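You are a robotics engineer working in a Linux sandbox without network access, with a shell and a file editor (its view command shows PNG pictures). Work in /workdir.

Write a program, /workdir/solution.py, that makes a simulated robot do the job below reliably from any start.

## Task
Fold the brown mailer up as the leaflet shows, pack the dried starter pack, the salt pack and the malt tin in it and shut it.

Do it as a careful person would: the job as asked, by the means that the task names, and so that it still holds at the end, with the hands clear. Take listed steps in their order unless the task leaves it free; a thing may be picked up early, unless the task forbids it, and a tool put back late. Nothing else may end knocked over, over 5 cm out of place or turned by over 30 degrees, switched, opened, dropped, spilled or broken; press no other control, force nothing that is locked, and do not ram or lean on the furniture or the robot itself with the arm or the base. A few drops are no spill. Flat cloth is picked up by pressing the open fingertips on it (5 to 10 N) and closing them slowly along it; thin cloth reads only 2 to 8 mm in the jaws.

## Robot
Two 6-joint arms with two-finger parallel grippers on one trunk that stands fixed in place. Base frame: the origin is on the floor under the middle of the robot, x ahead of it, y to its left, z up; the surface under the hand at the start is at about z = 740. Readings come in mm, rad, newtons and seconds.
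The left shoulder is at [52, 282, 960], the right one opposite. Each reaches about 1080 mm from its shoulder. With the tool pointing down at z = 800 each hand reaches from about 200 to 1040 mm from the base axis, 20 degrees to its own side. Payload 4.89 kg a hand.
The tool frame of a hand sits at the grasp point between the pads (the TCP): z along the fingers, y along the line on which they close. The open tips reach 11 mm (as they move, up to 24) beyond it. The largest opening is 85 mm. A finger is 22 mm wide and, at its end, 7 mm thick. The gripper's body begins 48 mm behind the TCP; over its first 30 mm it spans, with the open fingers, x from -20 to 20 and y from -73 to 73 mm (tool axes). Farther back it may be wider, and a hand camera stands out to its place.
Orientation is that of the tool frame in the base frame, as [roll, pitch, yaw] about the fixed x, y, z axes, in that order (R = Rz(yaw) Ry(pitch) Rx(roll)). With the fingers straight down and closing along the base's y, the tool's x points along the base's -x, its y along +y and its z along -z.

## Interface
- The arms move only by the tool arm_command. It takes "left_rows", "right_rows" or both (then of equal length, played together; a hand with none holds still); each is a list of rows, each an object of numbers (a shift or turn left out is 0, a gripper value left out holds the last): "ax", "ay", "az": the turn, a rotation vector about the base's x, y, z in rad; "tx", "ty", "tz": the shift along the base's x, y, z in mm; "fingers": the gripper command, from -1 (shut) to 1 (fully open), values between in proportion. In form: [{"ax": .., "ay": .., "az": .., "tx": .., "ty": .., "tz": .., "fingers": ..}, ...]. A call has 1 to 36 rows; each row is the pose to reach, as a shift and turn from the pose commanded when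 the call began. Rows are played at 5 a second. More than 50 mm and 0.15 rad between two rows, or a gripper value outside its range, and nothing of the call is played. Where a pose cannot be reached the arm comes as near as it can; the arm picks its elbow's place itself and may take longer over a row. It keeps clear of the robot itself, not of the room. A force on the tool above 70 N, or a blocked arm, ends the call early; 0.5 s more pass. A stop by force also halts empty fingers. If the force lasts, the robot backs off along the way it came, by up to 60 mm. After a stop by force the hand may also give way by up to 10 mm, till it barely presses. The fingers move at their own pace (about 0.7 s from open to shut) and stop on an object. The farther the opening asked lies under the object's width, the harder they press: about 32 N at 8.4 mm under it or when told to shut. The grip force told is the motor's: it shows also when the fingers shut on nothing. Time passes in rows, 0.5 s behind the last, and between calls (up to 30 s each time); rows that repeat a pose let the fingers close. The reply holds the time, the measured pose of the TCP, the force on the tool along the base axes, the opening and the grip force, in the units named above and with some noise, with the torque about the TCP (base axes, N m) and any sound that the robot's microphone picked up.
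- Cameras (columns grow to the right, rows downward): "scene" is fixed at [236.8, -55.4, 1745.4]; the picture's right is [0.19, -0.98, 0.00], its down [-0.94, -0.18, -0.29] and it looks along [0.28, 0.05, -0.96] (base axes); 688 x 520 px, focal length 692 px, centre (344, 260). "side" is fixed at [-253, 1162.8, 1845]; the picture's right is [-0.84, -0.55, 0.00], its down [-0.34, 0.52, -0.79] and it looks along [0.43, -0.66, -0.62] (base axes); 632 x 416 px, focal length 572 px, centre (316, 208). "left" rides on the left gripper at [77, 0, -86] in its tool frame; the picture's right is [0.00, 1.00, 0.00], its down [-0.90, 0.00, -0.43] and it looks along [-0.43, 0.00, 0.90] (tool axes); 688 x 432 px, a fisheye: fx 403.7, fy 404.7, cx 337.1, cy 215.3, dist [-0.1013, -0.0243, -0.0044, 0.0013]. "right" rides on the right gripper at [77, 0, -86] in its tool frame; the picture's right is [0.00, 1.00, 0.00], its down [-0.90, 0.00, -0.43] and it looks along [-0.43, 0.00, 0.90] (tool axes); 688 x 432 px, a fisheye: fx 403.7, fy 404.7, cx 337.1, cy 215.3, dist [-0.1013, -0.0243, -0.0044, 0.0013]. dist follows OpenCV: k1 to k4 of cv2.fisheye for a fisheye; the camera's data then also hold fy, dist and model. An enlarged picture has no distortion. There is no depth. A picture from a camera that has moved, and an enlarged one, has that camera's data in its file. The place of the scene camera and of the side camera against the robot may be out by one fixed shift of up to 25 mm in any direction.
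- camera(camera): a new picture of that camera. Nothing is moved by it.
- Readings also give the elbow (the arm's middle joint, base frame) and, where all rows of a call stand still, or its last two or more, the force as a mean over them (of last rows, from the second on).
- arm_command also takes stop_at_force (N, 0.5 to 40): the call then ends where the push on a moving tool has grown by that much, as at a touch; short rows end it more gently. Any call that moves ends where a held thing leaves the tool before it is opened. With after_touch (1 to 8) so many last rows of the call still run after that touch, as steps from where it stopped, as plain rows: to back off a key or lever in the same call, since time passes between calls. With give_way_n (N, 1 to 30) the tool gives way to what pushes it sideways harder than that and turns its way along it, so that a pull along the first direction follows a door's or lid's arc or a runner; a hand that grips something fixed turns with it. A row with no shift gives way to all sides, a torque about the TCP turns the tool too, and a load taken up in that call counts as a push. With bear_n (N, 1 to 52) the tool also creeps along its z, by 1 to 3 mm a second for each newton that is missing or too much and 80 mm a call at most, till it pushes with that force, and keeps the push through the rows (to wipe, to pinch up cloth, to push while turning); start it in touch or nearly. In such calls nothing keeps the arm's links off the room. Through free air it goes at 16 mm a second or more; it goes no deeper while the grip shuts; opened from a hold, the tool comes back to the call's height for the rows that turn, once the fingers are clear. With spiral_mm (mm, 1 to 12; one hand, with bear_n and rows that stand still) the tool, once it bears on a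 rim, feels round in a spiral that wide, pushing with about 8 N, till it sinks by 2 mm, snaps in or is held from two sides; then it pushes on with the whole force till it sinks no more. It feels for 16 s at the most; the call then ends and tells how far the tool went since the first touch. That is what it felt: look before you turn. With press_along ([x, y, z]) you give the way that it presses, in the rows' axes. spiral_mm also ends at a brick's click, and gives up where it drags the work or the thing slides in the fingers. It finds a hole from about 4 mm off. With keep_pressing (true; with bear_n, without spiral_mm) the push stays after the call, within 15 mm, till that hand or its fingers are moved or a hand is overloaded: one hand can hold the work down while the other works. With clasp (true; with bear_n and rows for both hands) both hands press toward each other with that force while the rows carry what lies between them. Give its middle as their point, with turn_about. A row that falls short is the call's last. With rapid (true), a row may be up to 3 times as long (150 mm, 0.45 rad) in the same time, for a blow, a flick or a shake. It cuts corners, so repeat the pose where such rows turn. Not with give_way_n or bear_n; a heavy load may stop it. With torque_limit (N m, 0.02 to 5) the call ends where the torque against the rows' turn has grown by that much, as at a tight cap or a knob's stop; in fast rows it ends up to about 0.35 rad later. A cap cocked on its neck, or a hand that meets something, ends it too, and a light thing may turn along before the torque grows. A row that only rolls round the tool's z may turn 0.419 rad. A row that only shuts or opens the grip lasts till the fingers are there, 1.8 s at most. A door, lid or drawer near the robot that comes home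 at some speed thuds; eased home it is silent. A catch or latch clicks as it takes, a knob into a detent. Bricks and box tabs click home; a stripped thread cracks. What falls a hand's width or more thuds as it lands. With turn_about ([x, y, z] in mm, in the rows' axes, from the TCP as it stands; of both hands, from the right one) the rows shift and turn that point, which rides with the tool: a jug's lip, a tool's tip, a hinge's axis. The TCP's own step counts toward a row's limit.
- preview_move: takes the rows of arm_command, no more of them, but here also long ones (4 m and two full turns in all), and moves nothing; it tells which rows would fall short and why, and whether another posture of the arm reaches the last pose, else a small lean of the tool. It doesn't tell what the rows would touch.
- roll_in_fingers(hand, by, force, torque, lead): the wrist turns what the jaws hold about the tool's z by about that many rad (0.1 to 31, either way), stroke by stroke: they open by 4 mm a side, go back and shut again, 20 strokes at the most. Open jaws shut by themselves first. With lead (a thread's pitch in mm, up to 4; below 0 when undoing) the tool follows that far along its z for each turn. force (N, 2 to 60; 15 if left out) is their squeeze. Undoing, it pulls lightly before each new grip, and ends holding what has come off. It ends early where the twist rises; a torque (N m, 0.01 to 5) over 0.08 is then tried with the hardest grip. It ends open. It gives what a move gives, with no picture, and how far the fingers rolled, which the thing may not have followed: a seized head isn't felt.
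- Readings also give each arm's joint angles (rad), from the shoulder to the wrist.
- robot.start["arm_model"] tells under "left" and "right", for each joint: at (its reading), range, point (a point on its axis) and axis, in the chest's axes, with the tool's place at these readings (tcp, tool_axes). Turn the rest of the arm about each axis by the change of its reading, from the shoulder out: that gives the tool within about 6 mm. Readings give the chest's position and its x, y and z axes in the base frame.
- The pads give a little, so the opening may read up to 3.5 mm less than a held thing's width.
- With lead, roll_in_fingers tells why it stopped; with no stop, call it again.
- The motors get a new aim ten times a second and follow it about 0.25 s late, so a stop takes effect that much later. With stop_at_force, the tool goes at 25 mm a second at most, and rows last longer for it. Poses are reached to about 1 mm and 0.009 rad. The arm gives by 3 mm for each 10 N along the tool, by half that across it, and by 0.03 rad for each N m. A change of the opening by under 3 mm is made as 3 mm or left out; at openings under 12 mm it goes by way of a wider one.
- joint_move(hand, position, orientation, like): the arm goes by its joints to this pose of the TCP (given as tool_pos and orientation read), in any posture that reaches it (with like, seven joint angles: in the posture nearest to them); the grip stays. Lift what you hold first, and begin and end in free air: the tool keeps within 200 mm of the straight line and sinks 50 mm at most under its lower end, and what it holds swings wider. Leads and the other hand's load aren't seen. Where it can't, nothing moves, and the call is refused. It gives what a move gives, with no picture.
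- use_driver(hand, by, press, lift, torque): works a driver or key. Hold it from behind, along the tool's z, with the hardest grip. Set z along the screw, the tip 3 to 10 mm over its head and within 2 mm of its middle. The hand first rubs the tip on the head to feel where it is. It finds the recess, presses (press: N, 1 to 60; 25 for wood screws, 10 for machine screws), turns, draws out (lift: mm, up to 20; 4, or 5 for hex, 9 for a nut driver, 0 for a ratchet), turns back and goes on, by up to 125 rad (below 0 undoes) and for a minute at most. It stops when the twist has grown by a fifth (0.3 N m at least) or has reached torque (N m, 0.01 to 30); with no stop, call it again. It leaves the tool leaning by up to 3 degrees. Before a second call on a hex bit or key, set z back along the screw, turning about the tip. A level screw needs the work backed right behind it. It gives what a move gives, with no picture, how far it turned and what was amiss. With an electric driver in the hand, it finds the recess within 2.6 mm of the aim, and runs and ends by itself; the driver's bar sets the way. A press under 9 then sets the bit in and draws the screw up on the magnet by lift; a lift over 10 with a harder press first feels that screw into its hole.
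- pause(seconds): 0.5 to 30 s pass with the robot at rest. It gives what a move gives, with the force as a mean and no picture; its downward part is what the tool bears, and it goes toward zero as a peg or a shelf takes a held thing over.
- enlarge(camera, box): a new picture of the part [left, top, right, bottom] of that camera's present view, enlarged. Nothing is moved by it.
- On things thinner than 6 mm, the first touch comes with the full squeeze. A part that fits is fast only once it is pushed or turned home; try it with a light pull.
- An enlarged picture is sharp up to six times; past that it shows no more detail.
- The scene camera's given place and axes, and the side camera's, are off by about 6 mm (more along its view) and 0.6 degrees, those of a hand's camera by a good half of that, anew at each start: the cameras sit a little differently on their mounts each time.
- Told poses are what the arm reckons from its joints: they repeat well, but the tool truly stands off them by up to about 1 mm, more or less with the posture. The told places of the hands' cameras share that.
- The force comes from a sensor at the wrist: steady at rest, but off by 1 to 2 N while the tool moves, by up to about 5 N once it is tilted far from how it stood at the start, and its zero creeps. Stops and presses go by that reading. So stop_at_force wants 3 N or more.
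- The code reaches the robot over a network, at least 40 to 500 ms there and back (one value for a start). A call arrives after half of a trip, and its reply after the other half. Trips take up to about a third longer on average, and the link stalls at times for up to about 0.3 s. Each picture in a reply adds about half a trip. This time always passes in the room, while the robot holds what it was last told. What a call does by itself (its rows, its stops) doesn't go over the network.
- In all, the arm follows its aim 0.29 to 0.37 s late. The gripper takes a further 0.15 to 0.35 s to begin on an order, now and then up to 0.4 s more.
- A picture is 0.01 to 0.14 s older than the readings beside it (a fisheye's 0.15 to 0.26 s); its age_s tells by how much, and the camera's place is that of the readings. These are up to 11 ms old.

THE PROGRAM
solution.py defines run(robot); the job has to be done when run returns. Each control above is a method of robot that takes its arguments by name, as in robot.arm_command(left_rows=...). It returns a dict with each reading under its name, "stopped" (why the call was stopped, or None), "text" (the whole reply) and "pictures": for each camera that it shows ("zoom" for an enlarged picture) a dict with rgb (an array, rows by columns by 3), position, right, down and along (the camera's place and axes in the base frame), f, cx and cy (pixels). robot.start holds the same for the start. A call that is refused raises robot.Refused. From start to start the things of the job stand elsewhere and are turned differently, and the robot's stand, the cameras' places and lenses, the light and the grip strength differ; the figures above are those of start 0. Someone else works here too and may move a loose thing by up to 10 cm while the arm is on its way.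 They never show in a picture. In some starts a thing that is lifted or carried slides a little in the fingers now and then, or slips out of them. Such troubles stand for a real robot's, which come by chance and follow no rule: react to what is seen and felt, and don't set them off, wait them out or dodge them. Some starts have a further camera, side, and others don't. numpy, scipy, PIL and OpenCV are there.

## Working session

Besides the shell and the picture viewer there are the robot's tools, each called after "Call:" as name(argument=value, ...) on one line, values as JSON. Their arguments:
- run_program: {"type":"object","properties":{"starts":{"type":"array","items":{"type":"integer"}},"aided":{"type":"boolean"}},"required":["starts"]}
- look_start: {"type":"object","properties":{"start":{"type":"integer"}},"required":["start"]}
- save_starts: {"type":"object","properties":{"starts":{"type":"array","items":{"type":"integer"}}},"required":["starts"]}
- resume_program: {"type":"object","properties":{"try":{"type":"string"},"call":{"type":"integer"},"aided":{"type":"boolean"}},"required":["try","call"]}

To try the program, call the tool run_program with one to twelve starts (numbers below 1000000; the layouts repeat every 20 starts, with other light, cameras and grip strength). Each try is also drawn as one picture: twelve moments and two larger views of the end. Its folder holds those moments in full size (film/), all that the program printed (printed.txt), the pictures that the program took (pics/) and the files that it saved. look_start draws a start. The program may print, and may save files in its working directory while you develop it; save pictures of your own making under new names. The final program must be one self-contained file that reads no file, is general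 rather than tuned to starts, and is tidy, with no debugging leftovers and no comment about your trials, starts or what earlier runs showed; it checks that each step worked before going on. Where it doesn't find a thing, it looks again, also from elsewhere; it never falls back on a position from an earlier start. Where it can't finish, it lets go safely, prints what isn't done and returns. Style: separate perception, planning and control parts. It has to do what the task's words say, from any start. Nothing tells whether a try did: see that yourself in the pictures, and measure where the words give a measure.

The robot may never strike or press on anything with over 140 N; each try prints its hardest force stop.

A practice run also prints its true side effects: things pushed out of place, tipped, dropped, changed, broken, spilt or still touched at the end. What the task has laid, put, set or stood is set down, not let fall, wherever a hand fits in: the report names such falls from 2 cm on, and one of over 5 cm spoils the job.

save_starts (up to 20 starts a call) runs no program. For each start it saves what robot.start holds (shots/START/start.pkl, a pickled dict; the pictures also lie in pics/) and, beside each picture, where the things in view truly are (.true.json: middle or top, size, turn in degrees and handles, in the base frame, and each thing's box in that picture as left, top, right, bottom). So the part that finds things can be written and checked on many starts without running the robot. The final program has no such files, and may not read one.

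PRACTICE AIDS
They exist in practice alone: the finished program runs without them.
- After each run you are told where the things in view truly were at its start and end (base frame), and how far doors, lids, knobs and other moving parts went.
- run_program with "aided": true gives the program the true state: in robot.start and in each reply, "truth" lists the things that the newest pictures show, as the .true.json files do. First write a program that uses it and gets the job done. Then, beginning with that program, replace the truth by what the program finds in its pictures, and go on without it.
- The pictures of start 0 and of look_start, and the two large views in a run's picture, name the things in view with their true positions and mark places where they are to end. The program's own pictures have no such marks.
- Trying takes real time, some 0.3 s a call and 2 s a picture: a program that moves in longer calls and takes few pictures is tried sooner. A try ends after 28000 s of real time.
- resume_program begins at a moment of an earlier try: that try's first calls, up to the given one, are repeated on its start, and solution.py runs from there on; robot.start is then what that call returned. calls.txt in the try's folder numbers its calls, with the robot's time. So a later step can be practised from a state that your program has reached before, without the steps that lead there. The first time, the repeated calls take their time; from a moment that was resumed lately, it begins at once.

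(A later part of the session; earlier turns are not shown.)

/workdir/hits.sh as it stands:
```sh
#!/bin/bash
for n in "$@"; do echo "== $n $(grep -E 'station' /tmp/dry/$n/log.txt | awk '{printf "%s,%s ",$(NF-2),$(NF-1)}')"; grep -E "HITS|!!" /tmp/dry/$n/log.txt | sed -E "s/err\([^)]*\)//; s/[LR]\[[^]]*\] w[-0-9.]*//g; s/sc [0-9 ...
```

Call:
run_program(starts=[38,20,28,26,21,34], aided=true)

```text
start 38: the program ran to its end; ended at 24 s after 13 calls; force stops 0; side effects: none; picture: runs/026_start38/film.png
truly, at the start (base frame, mm): brown mailer middle [449.0, 197.0, 741.0], turned 132.0 degrees; dried starter pack middle [245.0, -171.0, 748.0], turned 161.0 degrees; brown mailer inside top [446.0, 195.0, 743.0], turned 132.0 degrees; salt pack middle [328.0, -99.0, 748.0], turned -178.0 degrees; malt tin middle [502.0, -42.0, 748.0], turned 90.0 degrees; brown mailer front wall middle [510.0, 252.0, 741.0], turned to 0.0 degrees (shut 90.0, open 0.0); leaflet middle [744.0, 222.0, 873.0], turned -88.0 degrees; brown mailer left front ear middle [584.0, 168.0, 741.0], turned to -0.0 degrees (shut 90.0, open 0.0); brown mailer right front ear middle [434.0, 335.0, 741.0], turned to -0.0 degrees (shut 90.0, open 0.0); brown mailer left outer wall middle [532.0, 105.0, 741.0], turned to -0.0 degrees (shut 90.0, open 0.0); brown mailer right outer wall middle [366.0, 290.0, 741.0], turned to -0.0 degrees (shut 90.0, open 0.0); brown mailer left wall top middle [555.0, 80.0, 741.0], turned to -0.0 degrees (shut 90.0, open 0.0); brown mailer right wall top middle [344.0, 315.0, 741.0], turned to -0.0 degrees (shut 90.0, open 0.0); lid disc middle [490.0, -260.0, 750.0], turned -90.0 degrees; brown mailer back wall middle [388.0, 143.0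, 741.0], turned to -0.0 degrees (shut 90.0, open 0.0); brown mailer left inner wall middle [577.0, 55.0, 741.0], turned to -0.0 degrees (shut 90.0, open 0.0)
truly, at the end (base frame, mm): brown mailer middle [449.0, 197.0, 741.0], turned 132.0 degrees; dried starter pack middle [245.0, -171.0, 748.0], turned 161.0 degrees; brown mailer inside top [446.0, 195.0, 743.0], turned 132.0 degrees; salt pack middle [328.0, -99.0, 748.0], turned -178.0 degrees; malt tin middle [502.0, -42.0, 748.0], turned 90.0 degrees; brown mailer right inner wall middle [322.0, 339.0, 741.0], turned to -0.0 degrees (shut 90.0, open 0.0); brown mailer right wall top middle [344.0, 315.0, 741.0], turned to -0.0 degrees (shut 90.0, open 0.0); airlock block middle [490.0, -520.0, 750.0], turned -90.0 degrees; brown mailer right outer wall middle [366.0, 290.0, 741.0], turned to -0.0 degrees (shut 90.0, open 0.0); brown mailer right back ear middle [314.0, 227.0, 741.0], turned to 0.0 degrees (shut 90.0, open 0.0); brown mailer right front ear middle [434.0, 335.0, 741.0], turned to -0.0 degrees (shut 90.0, open 0.0); raisin jar middle [425.0, -390.0, 799.0], turned -90.0 degrees; airlock bell middle [305.0, -440.0, 755.0], turned -90.0 degrees; brown mailer right lid wing middle [259.0, 167.0, 741.0], turned to 0.0 degrees (shut 90.0, open 0.0); mill deck middle [440.0, -943.0, 758.0], turned -90.0 degrees; deck rest middle [440.0, -943.0, 746.0], turned -90.0 degrees
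truly, parts that move: brown mailer front wall turns from 90 (shut) to 0 (open) degrees: 0 at the start, 0 to 0 on the way, 0 at the end; brown mailer left front ear turns from 90 (shut) to 0 (open) degrees: -0 at the start, -0 to -0 on the way, -0 at the end; brown mailer right front ear turns from 90 (shut) to 0 (open) degrees: -0 at the start, -0 to -0 on the way, -0 at the end; brown mailer left outer wall turns from 90 (shut) to 0 (open) degrees: -0 at the start, -0 to -0 on the way, -0 at the end; brown mailer right outer wall turns from 90 (shut) to 0 (open) degrees: -0 at the start, -0 to -0 on the way, -0 at the end; brown mailer left wall top turns from 90 (shut) to 0 (open) degrees: -0 at the start, -0 to -0 on the way, -0 at the end; brown mailer right wall top turns from 90 (shut) to 0 (open) degrees: -0 at the start, -0 to -0 on the way, -0 at the end; brown mailer back wall turns from 90 (shut) to 0 (open) degrees: -0 at the start, -0 to -0 on the way, -0 at the end
finding the blank and the things: the left hand fell 379 mm short
finding the blank and the things: the left hand fell 378 mm short
finding the blank and the things: the left hand fell 378 mm short
Stopped: the left hand fell 378 mm short. Not done: finding the blank and the things; raising the front and back walls; folding in the ears; raising the outer side walls; locking the side walls; packing the three things; folding the lid's flap and wings; shutting the lid.
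The hands could not be taken clear: the left hand fell 378 mm short.

start 20: the program ran to its end; ended at 25 s after 13 calls; force stops 0; side effects: none; picture: runs/026_start20/film.png
truly, at the start (base frame, mm): brown mailer middle [428.0, 206.0, 741.0], turned -155.0 degrees; dried starter pack middle [306.0, -229.0, 748.0], turned 21.0 degrees; brown mailer inside top [430.0, 202.0, 743.0], turned -155.0 degrees; salt pack middle [437.0, -137.0, 748.0], turned -87.0 degrees; malt tin middle [525.0, -181.0, 748.0], turned 129.0 degrees; leaflet middle [704.0, -440.0, 873.0], turned -90.0 degrees; leaflet middle [753.0, 144.0, 873.0], turned -88.0 degrees; brown mailer left inner wall middle [602.0, 285.0, 741.0], turned to -0.0 degrees (shut 90.0, open 0.0); brown mailer left wall top middle [572.0, 272.0, 741.0], turned to -0.0 degrees (shut 90.0, open 0.0); brown mailer left outer wall middle [541.0, 257.0, 741.0], turned to -0.0 degrees (shut 90.0, open 0.0); brown mailer left back ear middle [564.0, 179.0, 741.0], turned to 0.0 degrees (shut 90.0, open 0.0); brown mailer left front ear middle [497.0, 326.0, 741.0], turned to -0.0 degrees (shut 90.0, open 0.0); brown mailer left lid wing middle [591.0, 101.0, 741.0], turned to 0.0 degrees (shut 90.0, open 0.0); lid disc middle [490.0, -310.0, 750.0], turned -90.0 degrees; raisin jar middle [425.0, -440.0, 799.0], turned -90.0 degrees; brown mailer back wall middle [462.0, 131.0, 741.0], turned to -0.0 degrees (shut 90.0, open 0.0)
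truly, at the end (base frame, mm): brown mailer middle [428.0, 206.0, 741.0], turned -155.0 degrees; dried starter pack middle [306.0, -229.0, 748.0], turned 21.0 degrees; brown mailer inside top [430.0, 202.0, 743.0], turned -155.0 degrees; salt pack middle [437.0, -137.0, 748.0], turned -87.0 degrees; malt tin middle [525.0, -181.0, 748.0], turned 129.0 degrees; airlock block middle [490.0, -570.0, 750.0], turned -90.0 degrees; raisin jar middle [425.0, -440.0, 799.0], turned -90.0 degrees; airlock bell middle [305.0, -490.0, 755.0], turned -90.0 degrees; brown mailer front wall middle [394.0, 280.0, 741.0], turned to 0.0 degrees (shut 90.0, open 0.0); brown mailer right front ear middle [292.0, 232.0, 741.0], turned to -0.0 degrees (shut 90.0, open 0.0); brown mailer left front ear middle [497.0, 326.0, 741.0], turned to -0.0 degrees (shut 90.0, open 0.0); leaflet middle [704.0, -440.0, 873.0], turned -90.0 degrees; bored bung middle [305.0, -395.0, 749.0], turned -90.0 degrees; brown mailer right outer wall middle [315.0, 154.0, 741.0], turned to -0.0 degrees (shut 90.0, open 0.0); brown mailer right wall top middle [285.0, 140.0, 741.0], turned to -0.0 degrees (shut 90.0, open 0.0); brown mailer left outer wall middle [541.0, 257.0, 741.0], turned to -0.0 degrees (shut 90.0, open 0.0)
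truly, parts that move: brown mailer left inner wall turns from 90 (shut) to 0 (open) degrees: -0 at the start, -0 to -0 on the way, -0 at the end; brown mailer left wall top turns from 90 (shut) to 0 (open) degrees: -0 at the start, -0 to -0 on the way, -0 at the end; brown mailer left outer wall turns from 90 (shut) to 0 (open) degrees: -0 at the start, -0 to -0 on the way, -0 at the end; brown mailer left back ear turns from 90 (shut) to 0 (open) degrees: 0 at the start, 0 to 0 on the way, 0 at the end; brown mailer left front ear turns from 90 (shut) to 0 (open) degrees: -0 at the start, -0 to -0 on the way, -0 at the end; brown mailer left lid wing turns from 90 (shut) to 0 (open) degrees: 0 at the start, 0 to 0 on the way, 0 at the end; brown mailer back wall turns from 90 (shut) to 0 (open) degrees: -0 at the start, -0 to -0 on the way, -0 at the end; brown mailer front wall turns from 90 (shut) to 0 (open) degrees: 0 at the start, 0 to 0 on the way, 0 at the end
finding the blank and the things: the left hand fell 344 mm short
finding the blank and the things: the left hand fell 343 mm short
finding the blank and the things: the left hand fell 343 mm short
Stopped: the left hand fell 343 mm short. Not done: finding the blank and the things; raising the front and back walls; folding in the ears; raising the outer side walls; locking the side walls; packing the three things; folding the lid's flap and wings; shutting the lid.
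The hands could not be taken clear: the left hand fell 343 mm short.

start 28: the program ran to its end; ended at 23 s after 13 calls; force stops 0; side effects: none; picture: runs/026_start28/film.png
truly, at the start (base frame, mm): brown mailer middle [497.0, 162.0, 741.0], turned 115.0 degrees; dried starter pack middle [432.0, -210.0, 748.0], turned -78.0 degrees; brown mailer inside top [493.0, 161.0, 743.0], turned 115.0 degrees; salt pack middle [678.0, -174.0, 748.0], turned -174.0 degrees; malt tin middle [585.0, -120.0, 748.0], turned 95.0 degrees; lid disc middle [640.0, -310.0, 750.0], turned -90.0 degrees; raisin jar middle [575.0, -440.0, 799.0], turned -90.0 degrees; jar seal middle [545.0, -300.0, 745.0], turned -90.0 degrees; leaflet middle [854.0, -440.0, 873.0], turned -90.0 degrees; brown mailer front wall middle [571.0, 197.0, 741.0], turned to 0.0 degrees (shut 90.0, open 0.0); brown mailer right front ear middle [522.0, 298.0, 741.0], turned to -0.0 degrees (shut 90.0, open 0.0); stoneware weight middle [455.0, -310.0, 752.0], turned -90.0 degrees; brown mailer right outer wall middle [444.0, 274.0, 741.0], turned to -0.0 degrees (shut 90.0, open 0.0); brown mailer back wall middle [423.0, 127.0, 741.0], turned to -0.0 degrees (shut 90.0, open 0.0); brown mailer left front ear middle [618.0, 95.0, 741.0], turned to -0.0 degrees (shut 90.0, open 0.0); brown mailer left outer wall middle [550.0, 50.0, 741.0], turned to -0.0 degrees (shut 90.0, open 0.0)
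truly, at the end (base frame, mm): brown mailer middle [497.0, 162.0, 741.0], turned 115.0 degrees; dried starter pack middle [432.0, -210.0, 748.0], turned -78.0 degrees; brown mailer inside top [493.0, 161.0, 743.0], turned 115.0 degrees; salt pack middle [678.0, -174.0, 748.0], turned -174.0 degrees; malt tin middle [585.0, -120.0, 748.0], turned 95.0 degrees; airlock bell middle [455.0, -490.0, 755.0], turned -90.0 degrees; brown mailer right inner wall middle [415.0, 335.0, 741.0], turned to 0.0 degrees (shut 90.0, open 0.0); brown mailer right wall top middle [429.0, 305.0, 741.0], turned to -0.0 degrees (shut 90.0, open 0.0); raisin jar middle [575.0, -440.0, 799.0], turned -90.0 degrees; brown mailer right back ear middle [376.0, 229.0, 741.0], turned to 0.0 degrees (shut 90.0, open 0.0); airlock block middle [640.0, -570.0, 750.0], turned -90.0 degrees; brown mailer right outer wall middle [444.0, 274.0, 741.0], turned to -0.0 degrees (shut 90.0, open 0.0); brown mailer right lid wing middle [305.0, 187.0, 741.0], turned to 0.0 degrees (shut 90.0, open 0.0); bored bung middle [455.0, -395.0, 749.0], turned -90.0 degrees; brown mailer right front ear middle [522.0, 298.0, 741.0], turned to -0.0 degrees (shut 90.0, open 0.0); brown mailer back wall middle [423.0, 127.0, 741.0], turned to -0.0 degrees (shut 90.0, open 0.0)
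truly, parts that move: brown mailer front wall turns from 90 (shut) to 0 (open) degrees: 0 at the start, 0 to 0 on the way, 0 at the end; brown mailer right front ear turns from 90 (shut) to 0 (open) degrees: -0 at the start, -0 to -0 on the way, -0 at the end; brown mailer right outer wall turns from 90 (shut) to 0 (open) degrees: -0 at the start, -0 to -0 on the way, -0 at the end; brown mailer back wall turns from 90 (shut) to 0 (open) degrees: -0 at the start, -0 to -0 on the way, -0 at the end; brown mailer left front ear turns from 90 (shut) to 0 (open) degrees: -0 at the start, -0 to -0 on the way, -0 at the end; brown mailer left outer wall turns from 90 (shut) to 0 (open) degrees: -0 at the start, -0 to -0 on the way, -0 at the end; brown mailer left inner wall turns from 90 (shut) to 0 (open) degrees: -0 at the start, -0 to -0 on the way, -0 at the end; brown mailer left wall top turns from 90 (shut) to 0 (open) degrees: -0 at the start, -0 to -0 on the way, -0 at the end
finding the blank and the things: the left hand fell 372 mm short
finding the blank and the things: the left hand fell 372 mm short
finding the blank and the things: the left hand fell 372 mm short
Stopped: the left hand fell 372 mm short. Not done: finding the blank and the things; raising the front and back walls; folding in the ears; raising the outer side walls; locking the side walls; packing the three things; folding the lid's flap and wings; shutting the lid.
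The hands could not be taken clear: the left hand fell 372 mm short.

start 26: the program ran to its end; ended at 664 s after 276 calls; force stops 1, the hardest at 79 N; side effects: none; picture: runs/026_start26/film.png
truly, at the start (base frame, mm): brown mailer middle [461.0, 383.0, 741.0], turned -62.0 degrees; dried starter pack middle [340.0, 76.0, 748.0], turned 114.0 degrees; brown mailer inside top [465.0, 385.0, 743.0], turned -62.0 degrees; salt pack middle [504.0, -16.0, 748.0], turned 157.0 degrees; malt tin middle [607.0, -55.0, 748.0], turned -163.0 degrees; brown mailer left outer wall middle [402.0, 492.0, 741.0], turned to -0.0 degrees (shut 90.0, open 0.0); brown mailer left wall top middle [386.0, 522.0, 741.0], turned to -0.0 degrees (shut 90.0, open 0.0); brown mailer left front ear middle [337.0, 444.0, 741.0], turned to -0.0 degrees (shut 90.0, open 0.0); brown mailer left inner wall middle [371.0, 551.0, 741.0], turned to -0.0 degrees (shut 90.0, open 0.0); brown mailer left back ear middle [479.0, 520.0, 741.0], turned to 0.0 degrees (shut 90.0, open 0.0); brown mailer front wall middle [389.0, 344.0, 741.0], turned to 0.0 degrees (shut 90.0, open 0.0); brown mailer back wall middle [533.0, 422.0, 741.0], turned to -0.0 degrees (shut 90.0, open 0.0); brown mailer left lid wing middle [555.0, 552.0, 741.0], turned to 0.0 degrees (shut 90.0, open 0.0); brown mailer lid middle [604.0, 460.0, 741.0], turned to -0.0 degrees (shut 90.0, open 0.0); brown mailer right front ear middle [443.0, 246.0, 741.0], turned to -0.0 degrees (shut 90.0, open 0.0); brown mailer right outer wall middle [520.0, 274.0, 741.0], turned to -0.0 degrees (shut 90.0, open 0.0)
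truly, at the end (base frame, mm): brown mailer middle [476.0, 330.0, 741.0], turned -89.0 degrees; dried starter pack middle [340.0, 76.0, 748.0], turned 114.0 degrees; brown mailer inside top [480.0, 330.0, 743.0], turned -89.0 degrees; salt pack middle [504.0, -16.0, 748.0], turned 157.0 degrees; malt tin middle [607.0, -55.0, 748.0], turned -163.0 degrees; mill deck middle [540.0, -893.0, 758.0], turned -90.0 degrees; airlock block middle [590.0, -470.0, 750.0], turned -90.0 degrees; airlock bell middle [405.0, -390.0, 755.0], turned -90.0 degrees; raisin jar middle [525.0, -340.0, 799.0], turned -90.0 degrees; notched side panel middle [664.0, -902.0, 783.0], turned -90.0 degrees; yellow t-shirt middle [542.0, 839.0, 766.0], its own corners (two of the hem, then the upper outer ends) [[560.0, 831.0, 741.0], [526.0, 890.0, 741.0], [504.0, 926.0, 745.0], [608.0, 766.0, 741.0]], the middle of its top edge [542.0, 954.0, 741.0], 24% lying open; plain back panel middle [700.0, -902.0, 783.0], turned -90.0 degrees
truly, parts that move: brown mailer left outer wall turns from 90 (shut) to 0 (open) degrees: -0 at the start, -0 to 90.4 on the way, 42.4 at the end; brown mailer left wall top turns from 90 (shut) to 0 (open) degrees: -0 at the start, -0 to 8.4 on the way, 0.9 at the end; brown mailer left front ear turns from 90 (shut) to 0 (open) degrees: -0 at the start, -13.2 to 158 on the way, 89.7 at the end; brown mailer left inner wall turns from 90 (shut) to 0 (open) degrees: -0 at the start, -0 to 7.5 on the way, 1 at the end; brown mailer left back ear turns from 90 (shut) to 0 (open) degrees: 0 at the start, -1.1 to 150.5 on the way, 85.3 at the end; brown mailer front wall turns from 90 (shut) to 0 (open) degrees: 0 at the start, 0 to 142.7 on the way, 85.3 at the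 end; brown mailer back wall turns from 90 (shut) to 0 (open) degrees: -0 at the start, -0.1 to 92.3 on the way, 80.1 at the end; brown mailer left lid wing turns from 90 (shut) to 0 (open) degrees: 0 at the start, 0 to 0.1 on the way, 0.1 at the end
locking the side walls: the right hand was stopped: stopped in row 3 (right hand): the force on the tool passed its limit at 79 N (the readings are from after the stop); the commanded pose is now the measured one
locking the side walls: the right tab did not click into its slot
locking the side walls: the right tab did not click into its slot
Stopped: the right tab did not click into its slot. Not done: locking the side walls; packing the three things; folding the lid's flap and wings; shutting the lid.

start 21: the program ran to its end; ended at 693 s after 349 calls; force stops 0; side effects: none; picture: runs/026_start21/film.png
truly, at the start (base frame, mm): brown mailer middle [558.0, 76.0, 741.0], turned 34.0 degrees; dried starter pack middle [604.0, -110.0, 748.0], turned 169.0 degrees; brown mailer inside top [556.0, 80.0, 743.0], turned 34.0 degrees; salt pack middle [504.0, -219.0, 748.0], turned -39.0 degrees; malt tin middle [591.0, -244.0, 748.0], turned 177.0 degrees; brown mailer right back ear middle [606.0, 206.0, 741.0], turned to 0.0 degrees (shut 90.0, open 0.0); brown mailer right outer wall middle [660.0, 146.0, 741.0], turned to -0.0 degrees (shut 90.0, open 0.0); brown mailer right wall top middle [688.0, 165.0, 741.0], turned to -0.0 degrees (shut 90.0, open 0.0); brown mailer right inner wall middle [716.0, 184.0, 741.0], turned to -0.0 degrees (shut 90.0, open 0.0); brown mailer right lid wing middle [553.0, 269.0, 741.0], turned to 0.0 degrees (shut 90.0, open 0.0); brown mailer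 back wall middle [512.0, 144.0, 741.0], turned to -0.0 degrees (shut 90.0, open 0.0); brown mailer right front ear middle [696.0, 73.0, 741.0], turned to -0.0 degrees (shut 90.0, open 0.0); brown mailer lid middle [466.0, 211.0, 741.0], turned to -0.0 degrees (shut 90.0, open 0.0); jar seal middle [495.0, -400.0, 745.0], turned -90.0 degrees; lid disc middle [590.0, -410.0, 750.0], turned -90.0 degrees; brown mailer front wall middle [604.0, 9.0, 741.0], turned to 0.0 degrees (shut 90.0, open 0.0)
truly, at the end (base frame, mm): brown mailer middle [464.0, 200.0, 741.0], turned 0.0 degrees; dried starter pack middle [415.0, 199.0, 751.0], turned -90.0 degrees; brown mailer inside top [464.0, 204.0, 743.0], turned 0.0 degrees; salt pack middle [468.0, 202.0, 751.0], turned 90.0 degrees; malt tin middle [514.0, 221.0, 751.0], turned -95.0 degrees; brown mailer left lid wing middle [382.0, 231.0, 853.0], turned to 90.3 degrees (shut 90.0, open 0.0); brown mailer tuck flap middle [464.0, 237.0, 922.0], turned to 43.3 degrees (shut 90.0, open 0.0); airlock bell middle [405.0, -590.0, 755.0], turned -90.0 degrees; raisin jar middle [525.0, -540.0, 799.0], turned -90.0 degrees; brown mailer lid middle [463.0, 253.0, 852.0], turned to -1.2 degrees (shut 90.0, open 0.0); brown mailer left wall top middle [373.0, 199.0, 803.0], turned to 90.0 degrees (shut 90.0, open 0.0); airlock block middle [590.0, -670.0, 750.0], turned -90.0 degrees; brown mailer left back ear middle [373.0, 228.0, 771.0], turned to 89.4 degrees (shut 90.0, open 0.0); bored bung middle [405.0, -495.0, 749.0], turned -90.0 degrees; brown mailer left outer wall middle [370.0, 199.0, 772.0], turned to 89.5 degrees (shut 90.0, open 0.0); brown mailer left inner wall middle [377.0, 199.0, 773.0], turned to 89.3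 degrees (shut 90.0, open 0.0)
truly, parts that move: brown mailer right back ear turns from 90 (shut) to 0 (open) degrees: 0 at the start, -3.6 to 147 on the way, 89.4 at the end; brown mailer right outer wall turns from 90 (shut) to 0 (open) degrees: -0 at the start, -0 to 90.4 on the way, 89.6 at the end; brown mailer right wall top turns from 90 (shut) to 0 (open) degrees: -0 at the start, -0.6 to 97.8 on the way, 82.8 at the end; brown mailer right inner wall turns from 90 (shut) to 0 (open) degrees: -0 at the start, -0 to 109.3 on the way, 96.4 at the end; brown mailer right lid wing turns from 90 (shut) to 0 (open) degrees: 0 at the start, -1.5 to 160.4 on the way, 92 at the end; brown mailer back wall turns from 90 (shut) to 0 (open) degrees: -0 at the start, -0.1 to 90.7 on the way, 89.4 at the end; brown mailer right front ear turns from 90 (shut) to 0 (open) degrees: -0 at the start, -12.8 to 156.4 on the way, 89.4 at the end; brown mailer lid turns from 90 (shut) to 0 (open) degrees: -0 at the start, -2.6 to 13.1 on the way, -1.2 at the end
shutting the lid: the left hand fell 342 mm short
Stopped: the left hand fell 342 mm short. Not done: shutting the lid.
The hands could not be taken clear: the left hand fell 342 mm short.

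start 34: the program ran to its end; ended at 795 s after 309 calls; force stops 0; side effects: none; picture: runs/026_start34/film.png
truly, at the start (base frame, mm): brown mailer middle [492.0, 61.0, 741.0], turned -103.0 degrees; dried starter pack middle [350.0, -181.0, 748.0], turned -8.0 degrees; brown mailer inside top [496.0, 61.0, 743.0], turned -103.0 degrees; salt pack middle [361.0, -266.0, 748.0], turned 61.0 degrees; malt tin middle [685.0, -149.0, 748.0], turned -5.0 degrees; raisin jar middle [525.0, -490.0, 799.0], turned -90.0 degrees; jar seal middle [495.0, -350.0, 745.0], turned -90.0 degrees; stoneware weight middle [405.0, -360.0, 752.0], turned -90.0 degrees; lid disc middle [590.0, -360.0, 750.0], turned -90.0 degrees; bored bung middle [405.0, -445.0, 749.0], turned -90.0 degrees; brown mailer left back ear middle [595.0, 154.0, 741.0], turned to 0.0 degrees (shut 90.0, open 0.0); brown mailer left lid wing middle [673.0, 128.0, 741.0], turned to 0.0 degrees (shut 90.0, open 0.0); brown mailer left outer wall middle [519.0, 183.0, 741.0], turned to -0.0 degrees (shut 90.0, open 0.0); brown mailer left wall top middle [526.0, 216.0, 741.0], turned to -0.0 degrees (shut 90.0, open 0.0); leaflet middle [858.0, 91.0, 873.0], turned -90.0 degrees; brown mailer back wall middle [572.0, 44.0, 741.0], turned to -0.0 degrees (shut 90.0, open 0.0)
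truly, at the end (base frame, mm): brown mailer middle [436.0, 267.0, 741.0], turned -86.0 degrees; dried starter pack middle [350.0, -181.0, 748.0], turned -8.0 degrees; brown mailer inside top [440.0, 267.0, 743.0], turned -86.0 degrees; salt pack middle [361.0, -266.0, 748.0], turned 61.0 degrees; malt tin middle [685.0, -149.0, 748.0], turned -5.0 degrees; airlock bell middle [405.0, -540.0, 755.0], turned -90.0 degrees; raisin jar middle [525.0, -490.0, 799.0], turned -90.0 degrees; airlock block middle [590.0, -620.0, 750.0], turned -90.0 degrees; bored bung middle [405.0, -445.0, 749.0], turned -90.0 degrees; stoneware weight middle [405.0, -360.0, 752.0], turned -90.0 degrees; jar seal middle [495.0, -350.0, 745.0], turned -90.0 degrees; yellow t-shirt middle [542.0, 689.0, 766.0], its own corners (two of the hem, then the upper outer ends) [[560.0, 682.0, 741.0], [526.0, 740.0, 741.0], [504.0, 776.0, 745.0], [608.0, 616.0, 741.0]], the middle of its top edge [541.0, 804.0, 741.0], 24% lying open; lid disc middle [590.0, -360.0, 750.0], turned -90.0 degrees
truly, parts that move: brown mailer left back ear turns from 90 (shut) to 0 (open) degrees: 0 at the start, -1.1 to 146.9 on the way, 82.7 at the end; brown mailer left lid wing turns from 90 (shut) to 0 (open) degrees: 0 at the start, 0 to 0.2 on the way, 0.1 at the end; brown mailer left outer wall turns from 90 (shut) to 0 (open) degrees: -0 at the start, -0 to 90.4 on the way, 40.9 at the end; brown mailer left wall top turns from 90 (shut) to 0 (open) degrees: -0 at the start, -0 to 7.7 on the way, 0.8 at the end; brown mailer back wall turns from 90 (shut) to 0 (open) degrees: -0 at the start, -0.1 to 92.7 on the way, 80.4 at the end; brown mailer right inner wall turns from 90 (shut) to 0 (open) degrees: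 -0 at the start, -82.8 to 13.4 on the way, -11.2 at the end; brown mailer right wall top turns from 90 (shut) to 0 (open) degrees: -0 at the start, -0.6 to 168.7 on the way, 95.9 at the end; brown mailer right back ear turns from 90 (shut) to 0 (open) degrees: 0 at the start, -4 to 149.4 on the way, 88.8 at the end
locking the side walls: the right tab did not click into its slot
locking the side walls: the right tab did not click into its slot
locking the side walls: the right tab did not click into its slot
Stopped: the right tab did not click into its slot. Not done: locking the side walls; packing the three things; folding the lid's flap and wings; shutting the lid.
```

```bash
cd /workdir; head -4 runs/026_start38/log.txt | cut -c1-330; head -3 runs/026_start38/calls.txt | cut -c1-400; echo; cut -c1-210 runs/026_start21/log.txt | sed -E 's/sc [0-9.,]*$//'
```

```text
  10 t 21     > left hand out of reach, approached as far as the arm can: row 7 (row 7: the arm would meet the robot's body; short by 46.0 mm and 0.122 rad) sc 0.95,0.88
  10 t 21 !! gauge the left hand fell 379 mm short err(-10.1 2.5 0.2) 
  11 t 22     > left hand out of reach, approached as far as the arm can: row 1 (row 1: the arm would meet the robot's body; short by 47.0 mm and 0.122 rad) 
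  11 t 22 !! gauge the left hand fell 378 mm short err(-10.1 2.5 0.2) 
1 3.3 s arm_command
2 6.4 s arm_command
3 6.5 s camera

  21 t 38 map edge 284 back 768 {'malt': ['588 -248 -90'], 'drie': ['605 -112 -100', '500 -218 -130'], 'salt': ['502 -220 -130']} 
  21 t 38 gauged 557 76 34 err(-0.8 0.3 -0.0) [[-3.7, -21.4, 1.7, 0.1, 0.0, -0.3], [2.8, 2.8, 4.4, -0.2, 0.0, 0.1], [2.9, 0.4, -3.6, -0.2, 0.3, 0.3]] 
  21 t 38 plan right -60 [-1.7 -4.7 -8.7] 
  25 t 48   hold_down left err(-0.8 0.3 -0.3) L[-3.9  9.  39.7] w0.0  
  26 t 48 look 557 75 34 L1690 err(-1.3 -0.2 -0.3) 
  35 t 70   prise_front_wall right err(-2.0 0.3 0.1) fw=58 L[-3.2  8.5 39.9] w0.0  
  42 t 82 look 557 76 34 L2020 err(-2.2 0.1 -0.1) 
  45 t 82 map edge 284 back 752 {'malt': ['588 -245 -90'], 'drie': ['602 -110 -100'], 'salt': ['502 -220 -130']} 
  45 t 82 station walls 392 238 -90 
  45 t 82 plan slide right 12 of 12 392 238 -90 
  49 t100   carry right err(-1.0 -3.7 -0.2) fw=84 R[3.  2.3 9.5] w3.1  
  51 t104   slide right err(-1.0 8.9 0.0) fw=58  
  55 t111 look 383 237 -90 L1730 err(-0.0 0.0 -0.3) 
  61 t126   hold_front right err(0.1 -4.3 -0.1) fw=86 R[ 3.3  1.2 15.4] w3.1  
  64 t151   fold_front_wall  err(-0.2 2.1 -0.3) fw=90 R[ 5.3 -3.9 17.1] w3.1  
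  66 t151 look 381 237 -90 L2615 err(-0.4 -0.5 -0.5) 
  66 t151   hold_front right err(-0.4 -0.5 -0.5) R[ 5.3 -3.9 17.1] w3.1  
  70 t162   scoop left err(0.7 -5.3 0.6) tilt6 fw=93 R[ 2.9  0.  15.3] w3.1  
  77 t172   hold_down right err(-0.1 -5.5 1.7) fw=85 bw=7 lid=5 R[ 7.4 -5.4 24.4] w0.0  
  83 t186   hold_down right err(-1.1 -3.2 1.7) lid=1 bw=38 R[ 6.9 -0.8 20.4] w72.7  
  90 t222   fold_back_wall  err(-1.1 -3.3 1.8)  
  93 t222 look 383 236 -92 L3625 err(-0.1 -0.5 -0.2) 
  93 t222 station sides 448 262 -90 
  96 t222 look 384 236 -92 L3740 err(-0.2 -0.4 -0.2) 
 100 t232   hold_front right err(-0.9 -1.2 -0.2) fw=88 bw=78 R[ 1.8 -0.3  5.1] w2.9  
 102 t232 look 384 236 -93 L1960 err(-0.7 -0.4 -0.6) 
 104 t237   carry right err(-0.1 -0.9 0.0) R[ 2.  -0.7  3.3] w2.9  
 107 t240 look 448 262 -90 L1800 err(-0.1 -0.4 -0.4) bw=75 
 111 t255   fold_ear left err(-0.7 -0.5 -0.2) lbe=86 bw=72 R[2.4 0.9 4.1] w2.9  
 115 t266   fold_ear left err(-0.5 0.1 -0.4) lfe=89 R[1.7 0.3 3.7] w2.9  
 118 t269 look 448 262 -90 L1865 err(-0.5 -0.3 -0.5) 
 124 t275 look 448 262 -90 L3095 err(-0.4 -0.2 -0.4) 
 131 t287   hold_front left err(-0.5 0.2 0.1) L[1.5 0.1 3.6] w2.9  
 133 t287 look 447 261 -91 L2040 err(-0.4 -0.3 -0.5) 
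 137 t300   fold_ear right err(-0.2 -0.3 -0.4) rbe=84 L[-0.5 -0.4  3.1] w2.9  
 141 t312   fold_ear right err(-0.1 -0.3 -0.4) rfe=90 L[-0.6 -0.3  4. ] w2.9  
 144 t314 look 447 261 -91 L2085 err(-0.3 -0.4 -0.4) 
 148 t324   scoop right err(-0.4 -0.5 -0.3) riw=5 rwt=6 row=11 L[ 0.  -3.1 11.3] w2.9  
 151 t334   raise_side right err(-0.4 -0.5 -0.6) riw=1 L[1.3 0.2 2.3] w2.9  
 153 t334 look 447 261 -91 L1670 err(-0.5 -0.5 -0.6) 
 159 t340 look 448 261 -91 L3080 err(-0.5 -0.3 -0.5) rwt=1 row=44 
 164 t351   hold_front right err(0.3 -0.7 0.1) R[-0.2  1.3  3.9] w2.9  
 166 t351 look 448 262 -91 L2210 err(-0.4 -0.2 -0.2) 
 170 t361   scoop left err(-0.9 -0.2 -0.2) liw=5 lwt=6 low=11 R[1.  1.5 4.5] w2.9  
 173 t371   raise_side left err(0.1 -0.1 -0.2) liw=1 R[ 0.  -0.3  2.8] w2.9  
 175 t371 look 448 262 -91 L1595 err(-0.1 0.1 -0.3) 
 181 t376 look 448 262 -91 L2690 err(-0.0 0.0 -0.1) lwt=1 low=44 
 186 t388   hold_back left err(0.9 0.4 0.2) lid=4 bw=90 L[0.7 1.3 3.2] w2.9  
 188 t388 look 448 263 -92 L1675 err(-0.2 -0.3 -0.4) 
 191 t401   roll right err(0.4 0.9 -0.1) rwt=98 row=90 riw=53 rbe=90 L[0.2 0.7 3.9] w2.9 R[-2.5  0.4  1.7] w52.8  
 195 t412     > heard: click 
 197 t419   seat right err(-0.3 0.5 -0.4) rwt=83 riw=97 L[0.6 0.3 4.5] w2.9 R[-0.6  0.1  0.3] w9.6  
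 202 t424 look 448 264 -91 L1690 err(-0.3 -0.1 0.0) lid=1 [rwt~88/83] [riw~91/97] 
 205 t436   roll left err(0.5 -0.2 -0.0) lwt=99 low=90 liw=53 lbe=90 L[ 2.8  0.7 -0.8] w52.3 R[-2.7 -0.9  0.5] w9.6  
 207 t442     > heard: click 
 209 t448   seat left err(0.3 -0.4 0.5) liw=89 lwt=91 L[ 0.1  0.4 -1. ] w9.6 R[-1.3 -0.1 -0.2] w9.6  
 214 t454 look 448 263 -92 L1635 err(0.4 -0.1 0.0) 
 220 t464 thing malt 588 -245 -90 err [-2.5 -1. ] 3 
 224 t471   pick  err(0.6 -0.2 0.1) w45.6 
 226 t471 look 448 264 -92 L1820 err(-0.2 -0.3 0.1) 
 232 t483   put  err(-0.3 -0.1 0.0)  
 235 t490   shove  err(-0.3 -0.1 0.0)  
 238 t495 inside malt True [('malt', array([49.3, 21.6, 11. ]), 0), ('drie', array([368.6, 168.3,   8. ]), 0), ('salt', array([480.9,  71.9,   8. ]), 0)] 
 241 t499 thing drie 602 -110 -102 err [-1.5  0. ] -1 
 245 t506   pick  err(-0.2 -0.3 0.1) w44.4 
 247 t506 look 448 264 -92 L1725 err(-0.4 -0.3 0.2) 
 253 t518   put  err(-0.5 -0.2 0.1)  
 256 t525   shove  err(-0.5 -0.2 0.1)  
 259 t530 inside drie True [('malt', array([49.3, 21.6, 11. ]), 0), ('drie', array([-49. ,  -1.6,  11. ]), 0), ('salt', array([480.9,  71.9,   8. ]), 0)] 
 262 t535 thing salt 502 -219 -130 err [-1.5  0. ] -1 
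 266 t541   pick  err(-0.4 -0.3 0.2) w40.1 
 268 t541 look 448 264 -92 L1850 err(-0.4 -0.3 0.2) 
 272 t549     > stopped in row 2 (right hand): the force on the tool changed by as much as was asked; the commanded pose now lies on the row's line, as far along as the tool got 
 274 t552   put  err(-0.1 -0.1 0.0)  
 277 t557 inside salt True [('malt', array([49.3, 21.6, 11. ]), 0), ('drie', array([-49. ,  -1.6,  11. ]), 0), ('salt', array([ 4.9,  2.2, 11. ]), 0)] 
 282 t563 station lid 464 198 -90 
 287 t571 look 447 264 -92 L2615 err(-0.3 -0.5 0.1) [rwt~88/83] 
 294 t583   hold_front right err(0.4 0.3 0.1) R[-0.3  0.9  5.3] w2.9  
 296 t583 look 447 265 -92 L1405 err(-0.3 -0.2 0.1) [rwt~88/83] 
 298 t589   carry right err(-0.8 0.8 -0.3) R[ 1.8 -2.4  7.2] w3.1  
 301 t593 look 463 198 -90 L1370 err(-0.2 -0.7 -0.1) [rwt~88/83] 
 307 t616   fold_flap  err(-0.2 -1.4 -0.2) R[-0.7  1.1  5.2] w2.9  
 309 t616 look 464 198 -90 L1465 err(-0.4 -1.1 -0.3) [rwt~88/83] 
 313 t630   fold_wing left err(-1.3 -1.5 -0.2) llw=90 R[2.9 1.  6.9] w3.1  
 316 t632 look 465 198 -90 L1255 err(-1.1 -0.6 -0.3) [rwt~88/83] 
 322 t638 look 464 197 -90 L2435 err(0.0 -0.7 -0.2) [rwt~88/83] 
 328 t649   hold_under_flap left err(-0.2 0.1 -0.3) L[-2.  -0.4  4.4] w2.9  
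 330 t649 look 463 197 -90 L1315 err(-0.2 -0.7 -0.4) 
 334 t662   fold_wing right err(-0.2 0.2 -0.1) L[-1.  -0.   2.2] w2.9  
 337 t665 look 463 197 -90 L1215 err(-0.2 -0.6 -0.2) 
 339 t676   carry left err(0.3 -1.8 -0.3) L[-1.2 -0.3  1.9] w2.9  
 342 t680 look 463 200 -0 L1160 err(-0.9 -0.2 0.0) 
 347 t691     > left hand out of reach, approached as far as the arm can: row 9 (row 9: the arm would meet the robot's body; short by 21.0 mm and 0.035 rad) 
 348 t692     > left hand out of reach, approached as far as the arm can: row 1 (row 1: the arm would meet the robot's body; short by 43.0 mm and 0.07 rad) 
 349 t693     > left hand out of reach, approached as far as the arm can: row 1 (row 1: the arm would meet the robot's body; short by 43.0 mm and 0.07 rad) 
 349 t693 end err(-0.7 -0.2 -0.3) tf=43 
```

```bash
cd /workdir; for n in 26 34; do echo == $n; cut -c1-200 runs/026_start$n/log.txt | sed -E 's/sc [0-9.,]*$//' | grep -vE "look .*err\([-0-9. ]*\) *$" | awk '/hold_back/{c++} c<2 || (c==2&&k++<3)' ; done
```

```text
== 26
  14 t 25 map edge 284 back 744 {'malt': ['608 -58 -90'], 'drie': ['340 75 -155'], 'salt': ['505 -20 -115']} 
  14 t 25 gauged 461 383 -62 err(0.0 0.3 0.2) [[-19.2, -4.0, 3.8, 0.1, -0.1, -0.1], [1.3, 0.2, -7.7, -0.0, 0.1, 0.0], [0.0, 0.0, 0.0, 0.0, 0.0, 0.0]] 
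  14 t 25 plan right 60 [ 1.7 -4.7 -8.7] 
  17 t 34   hold_down left err(0.0 0.3 0.1) L[-0.9 -2.3 34.2] w0.0  
  28 t 60   prise_front_wall right err(0.3 -2.8 -0.6) fw=57 L[-1.5  2.6 32.3] w0.0  
  38 t 73 map edge 284 back 744 {'malt': ['605 -58 -90'], 'drie': ['340 75 -155'], 'salt': ['502 -18 -115']} 
  38 t 73 station walls 424 318 -90 
  38 t 73 plan slide right 6 of 6 424 318 -90 
  42 t 90   carry right err(2.0 -2.7 -0.2) fw=84 R[-0.5  2.5 12. ] w3.1  
  44 t 93   slide right err(2.1 7.7 -1.0) fw=57  
  54 t115   hold_front right err(1.0 -4.5 0.0) fw=86 R[ 0.4  2.1 14.3] w3.1  
  57 t141   fold_front_wall  err(1.7 2.0 -0.1) fw=90 R[ 3.5 -3.6 15.9] w3.1  
  59 t141   hold_front right err(1.1 -0.3 -0.1) R[ 3.5 -3.6 15.9] w3.1  
  63 t151   scoop left err(0.3 -5.5 1.1) tilt6 fw=93 R[ 2.6  0.7 15.9] w3.1  
  70 t162   hold_down right err(0.3 -5.3 1.4) fw=85 bw=8 lid=6 R[ 8.8 -4.2 24.7] w0.0  
  76 t176   hold_down right err(-1.5 -3.4 1.8) lid=1 bw=38 R[ 3.9 -1.6 21.1] w72.8  
  83 t213   fold_back_wall  err(-0.9 -3.3 1.4)  
  86 t213 station sides 480 318 -90 
  93 t224   hold_front right err(-0.0 -0.0 -0.3) fw=88 bw=78 R[ 1.  -0.1  5.1] w2.9  
  97 t229   carry right err(-0.0 -0.9 0.0) bw=75 R[-1.1  0.   2.1] w2.9  
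 104 t246   fold_ear left err(0.5 -0.4 -0.1) lbe=85 bw=70 R[0.9 0.7 2.7] w2.9  
 108 t257   fold_ear left err(0.5 -0.2 -0.2) lfe=90 R[0.5 0.2 3.2] w2.9  
 122 t276   hold_front left err(0.6 -0.7 0.1) L[ 1.4 -1.1  6.9] w2.9  
 128 t290   fold_ear right err(0.2 0.4 -0.2) rbe=84 L[ 0.3 -0.2  5.7] w2.9  
 132 t302   fold_ear right err(0.5 -0.0 -0.1) rfe=90 L[-0.7 -0.8  5.2] w2.9  
 139 t315   scoop right err(1.2 -0.7 -0.7) riw=5 rwt=5 row=11 L[ 0.1 -1.8  6.6] w2.9  
 142 t325   raise_side right err(1.4 -1.1 -0.6) riw=1 L[ 1.  -0.4  5. ] w2.9  
 150 t331 look 482 319 -90 L3145 err(0.5 -0.4 -0.1) rwt=1 row=44 
 156 t342   hold_front right err(-0.4 -0.7 0.1) R[-2.1  0.4  5.7] w2.9  
 162 t352   scoop left err(0.8 -0.5 -0.3) liw=5 lwt=6 low=11 R[ 2.3 -0.4  6.4] w2.9  
 165 t362   raise_side left err(0.9 -0.4 -0.1) liw=1 R[-2.1  0.4  5.5] w2.9  
 173 t368 look 483 318 -90 L2855 err(0.9 -0.3 0.0) lwt=1 low=44 
 180 t382   hold_back left err(0.9 -0.4 -0.0) bw=90 L[-0.4  1.1  4. ] w2.9  
 185 t397   roll right err(8.7 -2.8 0.9) riw=5 rwt=54 rbe=88 rlw=-3 fw=85 L[-10.6   0.5   9.8] w3.1 R[22.  -1.5 24.2] w55.6  
 186 t399     > stopped in row 7 (right hand): the held thing left the tool; the commanded pose is now the measured one 
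 187 t400     > stops so far: 1, the hardest at 79 N | stopped in row 3 (right hand): the force on the tool passed its limit at 79 N (the readings are from after the stop); the commanded pose is now t
 187 t400 !! seat the right hand was stopped: stopped in row 3 (right hand): the force on the tool passed its limit at 79 N (the readings are from after the stop); the commanded pose is now the measur
 188 t403     > stops so far: 1, the hardest at 79 N 
 189 t404     > stops so far: 1, the hardest at 79 N 
 190 t406     > stops so far: 1, the hardest at 79 N 
 191 t410     > stops so far: 1, the hardest at 79 N 
 192 t412     > stops so far: 1, the hardest at 79 N 
 193 t413     > stops so far: 1, the hardest at 79 N 
 194 t414     > stops so far: 1, the hardest at 79 N 
 195 t418     > stops so far: 1, the hardest at 79 N 
 197 t422     > stops so far: 1, the hardest at 79 N 
 198 t425     > stops so far: 1, the hardest at 79 N 
 201 t425 look 479 328 -90 L3205 err(1.2 -0.9 -0.2) riw=1 rwt=26 row=44 [riw~10/1] [rwt~9/26] 
 202 t428     > stops so far: 1, the hardest at 79 N 
 203 t430     > stops so far: 1, the hardest at 79 N 
 204 t433     > stops so far: 1, the hardest at 79 N 
 205 t434     > stops so far: 1, the hardest at 79 N 
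 206 t436     > stops so far: 1, the hardest at 79 N 
 207 t437     > stops so far: 1, the hardest at 79 N 
 208 t438     > stops so far: 1, the hardest at 79 N 
 208 t438   hold_back left err(1.3 -0.6 0.1) L[0.5 1.  5.5] w2.9  
 210 t438 look 479 327 -90 L1860 err(1.5 -0.8 -0.1) [riw~11/1] 
 211 t442     > stops so far: 1, the hardest at 79 N 
== 34
  21 t 39 map edge 284 back 776 {'malt': ['685 -148 -90'], 'drie': ['350 -180 -100'], 'salt': ['362 -265 -25']} 
  21 t 39 gauged 491 62 -102 err(-0.3 -1.1 0.7) [[-21.8, 22.1, 4.0, -0.1, 0.1, 0.5], [1.8, 2.6, 1.6, -0.3, 0.3, -0.1], [-0.4, -2.9, -4.9, 0.0, -0.1, -0.1]] 
  21 t 39 plan left -60 [-1.7 -4.7 -8.7] 
  25 t 48   hold_down right err(0.4 -1.0 0.3) R[ 7.9 -3.6 38.9] w0.0  
  35 t 69   prise_front_wall left err(1.0 -2.7 0.6) fw=57 R[ 5.1  0.7 37.5] w0.0  
  45 t 84 map edge 284 back 776 {'malt': ['685 -148 -90'], 'drie': ['350 -180 -100'], 'salt': ['362 -265 -25']} 
  45 t 84 station walls 392 238 -90 
  45 t 84 plan slide right 12 of 12 392 238 -90 
  49 t 98   carry right err(-0.3 -0.3 0.3) fw=85 R[2.7 0.2 7.9] w3.1  
  51 t102   slide right err(0.3 9.7 -0.3) fw=57  
  62 t123   hold_front right err(1.9 -4.3 -0.3) fw=86 R[ 3.4  1.4 17. ] w3.1  
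  65 t148   fold_front_wall  err(1.0 2.5 -0.5) fw=90 R[ 5.1 -4.7 18. ] w3.1  
  67 t148   hold_front right err(-0.3 -1.2 0.1) R[ 5.  -4.8 18. ] w3.1  
  71 t158   scoop left err(-0.7 -7.0 1.8) tilt5 R[ 3.4 -0.8 18.7] w3.1  
  78 t168   hold_down right err(-1.7 -6.1 2.2) fw=85 bw=7 lid=5 R[ 8.2 -5.8 24.1] w0.0  
  84 t180   hold_down right err(-2.8 -4.0 2.2) lid=1 bw=38 R[ 2.  -1.6 20.4] w72.2  
  91 t217   fold_back_wall  err(-2.8 -4.8 2.4)  
  94 t217 station sides 448 262 -90 
 104 t228   hold_front right err(-0.2 0.3 0.0) fw=88 bw=77 R[-1.9  0.6  3.6] w2.7  
 108 t233   carry right err(-0.3 -1.7 -0.3) R[-1.1 -0.7  3.5] w2.7  
 111 t236 look 449 262 -90 L1625 err(-1.1 -1.0 0.0) bw=74 
 115 t250   fold_ear left err(-1.1 -0.5 0.2) lbe=83 bw=69 R[ 2.7 -1.7  7.6] w2.7  
 119 t261   fold_ear left err(-1.2 -0.5 0.3) lfe=89 R[-0.1 -0.9  4.1] w2.7  
 132 t278   hold_front left err(-0.0 -1.1 -0.6) L[-0.8  0.1  4. ] w2.7  
 138 t291   fold_ear right err(-0.5 -1.4 0.1) rbe=84 L[-0.1  0.6  5.2] w2.7  
 142 t302   fold_ear right err(-0.6 -1.4 0.2) rfe=90 L[-1.5  0.8  5.3] w2.7  
 149 t314   scoop right err(-0.6 -1.0 -0.2) riw=5 rwt=6 row=11 L[ 0.6 -1.9 11.5] w2.7  
 152 t324   raise_side right err(-0.6 -0.5 -0.1) riw=1 L[0.5 0.4 3.6] w2.7  
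 160 t329 look 448 263 -89 L3035 err(-1.1 -0.6 0.1) rwt=1 row=44 
 164 t337   hold_front right err(-1.0 -0.4 -0.1) R[ 0.9 -0.4  4.7] w2.7  
 170 t346   scoop left err(-0.9 -1.6 0.1) liw=5 lwt=5 low=11 R[ 1.5 -0.7  4.1] w2.7  
 173 t356   raise_side left err(-0.9 -1.1 0.2) liw=1 R[-2.1  0.2  3.2] w2.7  
 181 t361 look 448 263 -89 L2725 err(-0.9 -0.9 0.2) lwt=1 low=44 
 186 t372   hold_back left err(-1.2 -0.8 -0.2) lbe=86 bw=91 L[0.  0.9 4. ] w2.7  
 191 t384   roll right err(17.9 -7.6 3.6) tilt3 riw=5 rwt=60 row=35 rfe=87 rbe=88 tf=-3 lid=5 fw=85 L[-21.3   2.1  15.9] w3.9 R[23.5  2.  11.1] w54.2  
 208 t431 !! seat the right tab did not click into its slot err(35.2 -7.4 4.5) tilt8 riw=-50 rwt=154 row=22 rbe=83 lid=10 L[-25.    1.3  37. ] w5.1 R[15.4 -0.2  3.8] w27.7 
 210 t435     > stopped in row 3 (right hand): the held thing left the tool; the commanded pose is now the measured one 
 223 t456 look 440 267 -88 L2545 err(-0.8 -0.9 0.2) riw=-34 rwt=95 row=32 rfe=90 lbe=83 [riw~1/-34] [rwt~6/95] [row~54/32] 
 229 t467   hold_back left err(-1.0 -1.7 -0.4) tf=0 lid=4 lbe=86 L[0.9 1.9 3.1] w2.7  
 231 t467 look 440 267 -88 L1370 err(-1.1 -1.5 -0.2) [riw~1/-34] 
 233 t479   roll right err(0.2 -0.4 0.4) riw=-25 rfe=102 row=44 rwt=136 rbe=88 fw=78 L[-2.   0.8  2.8] w3.1 R[0.3 1.8 4.7] w55.4  
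```

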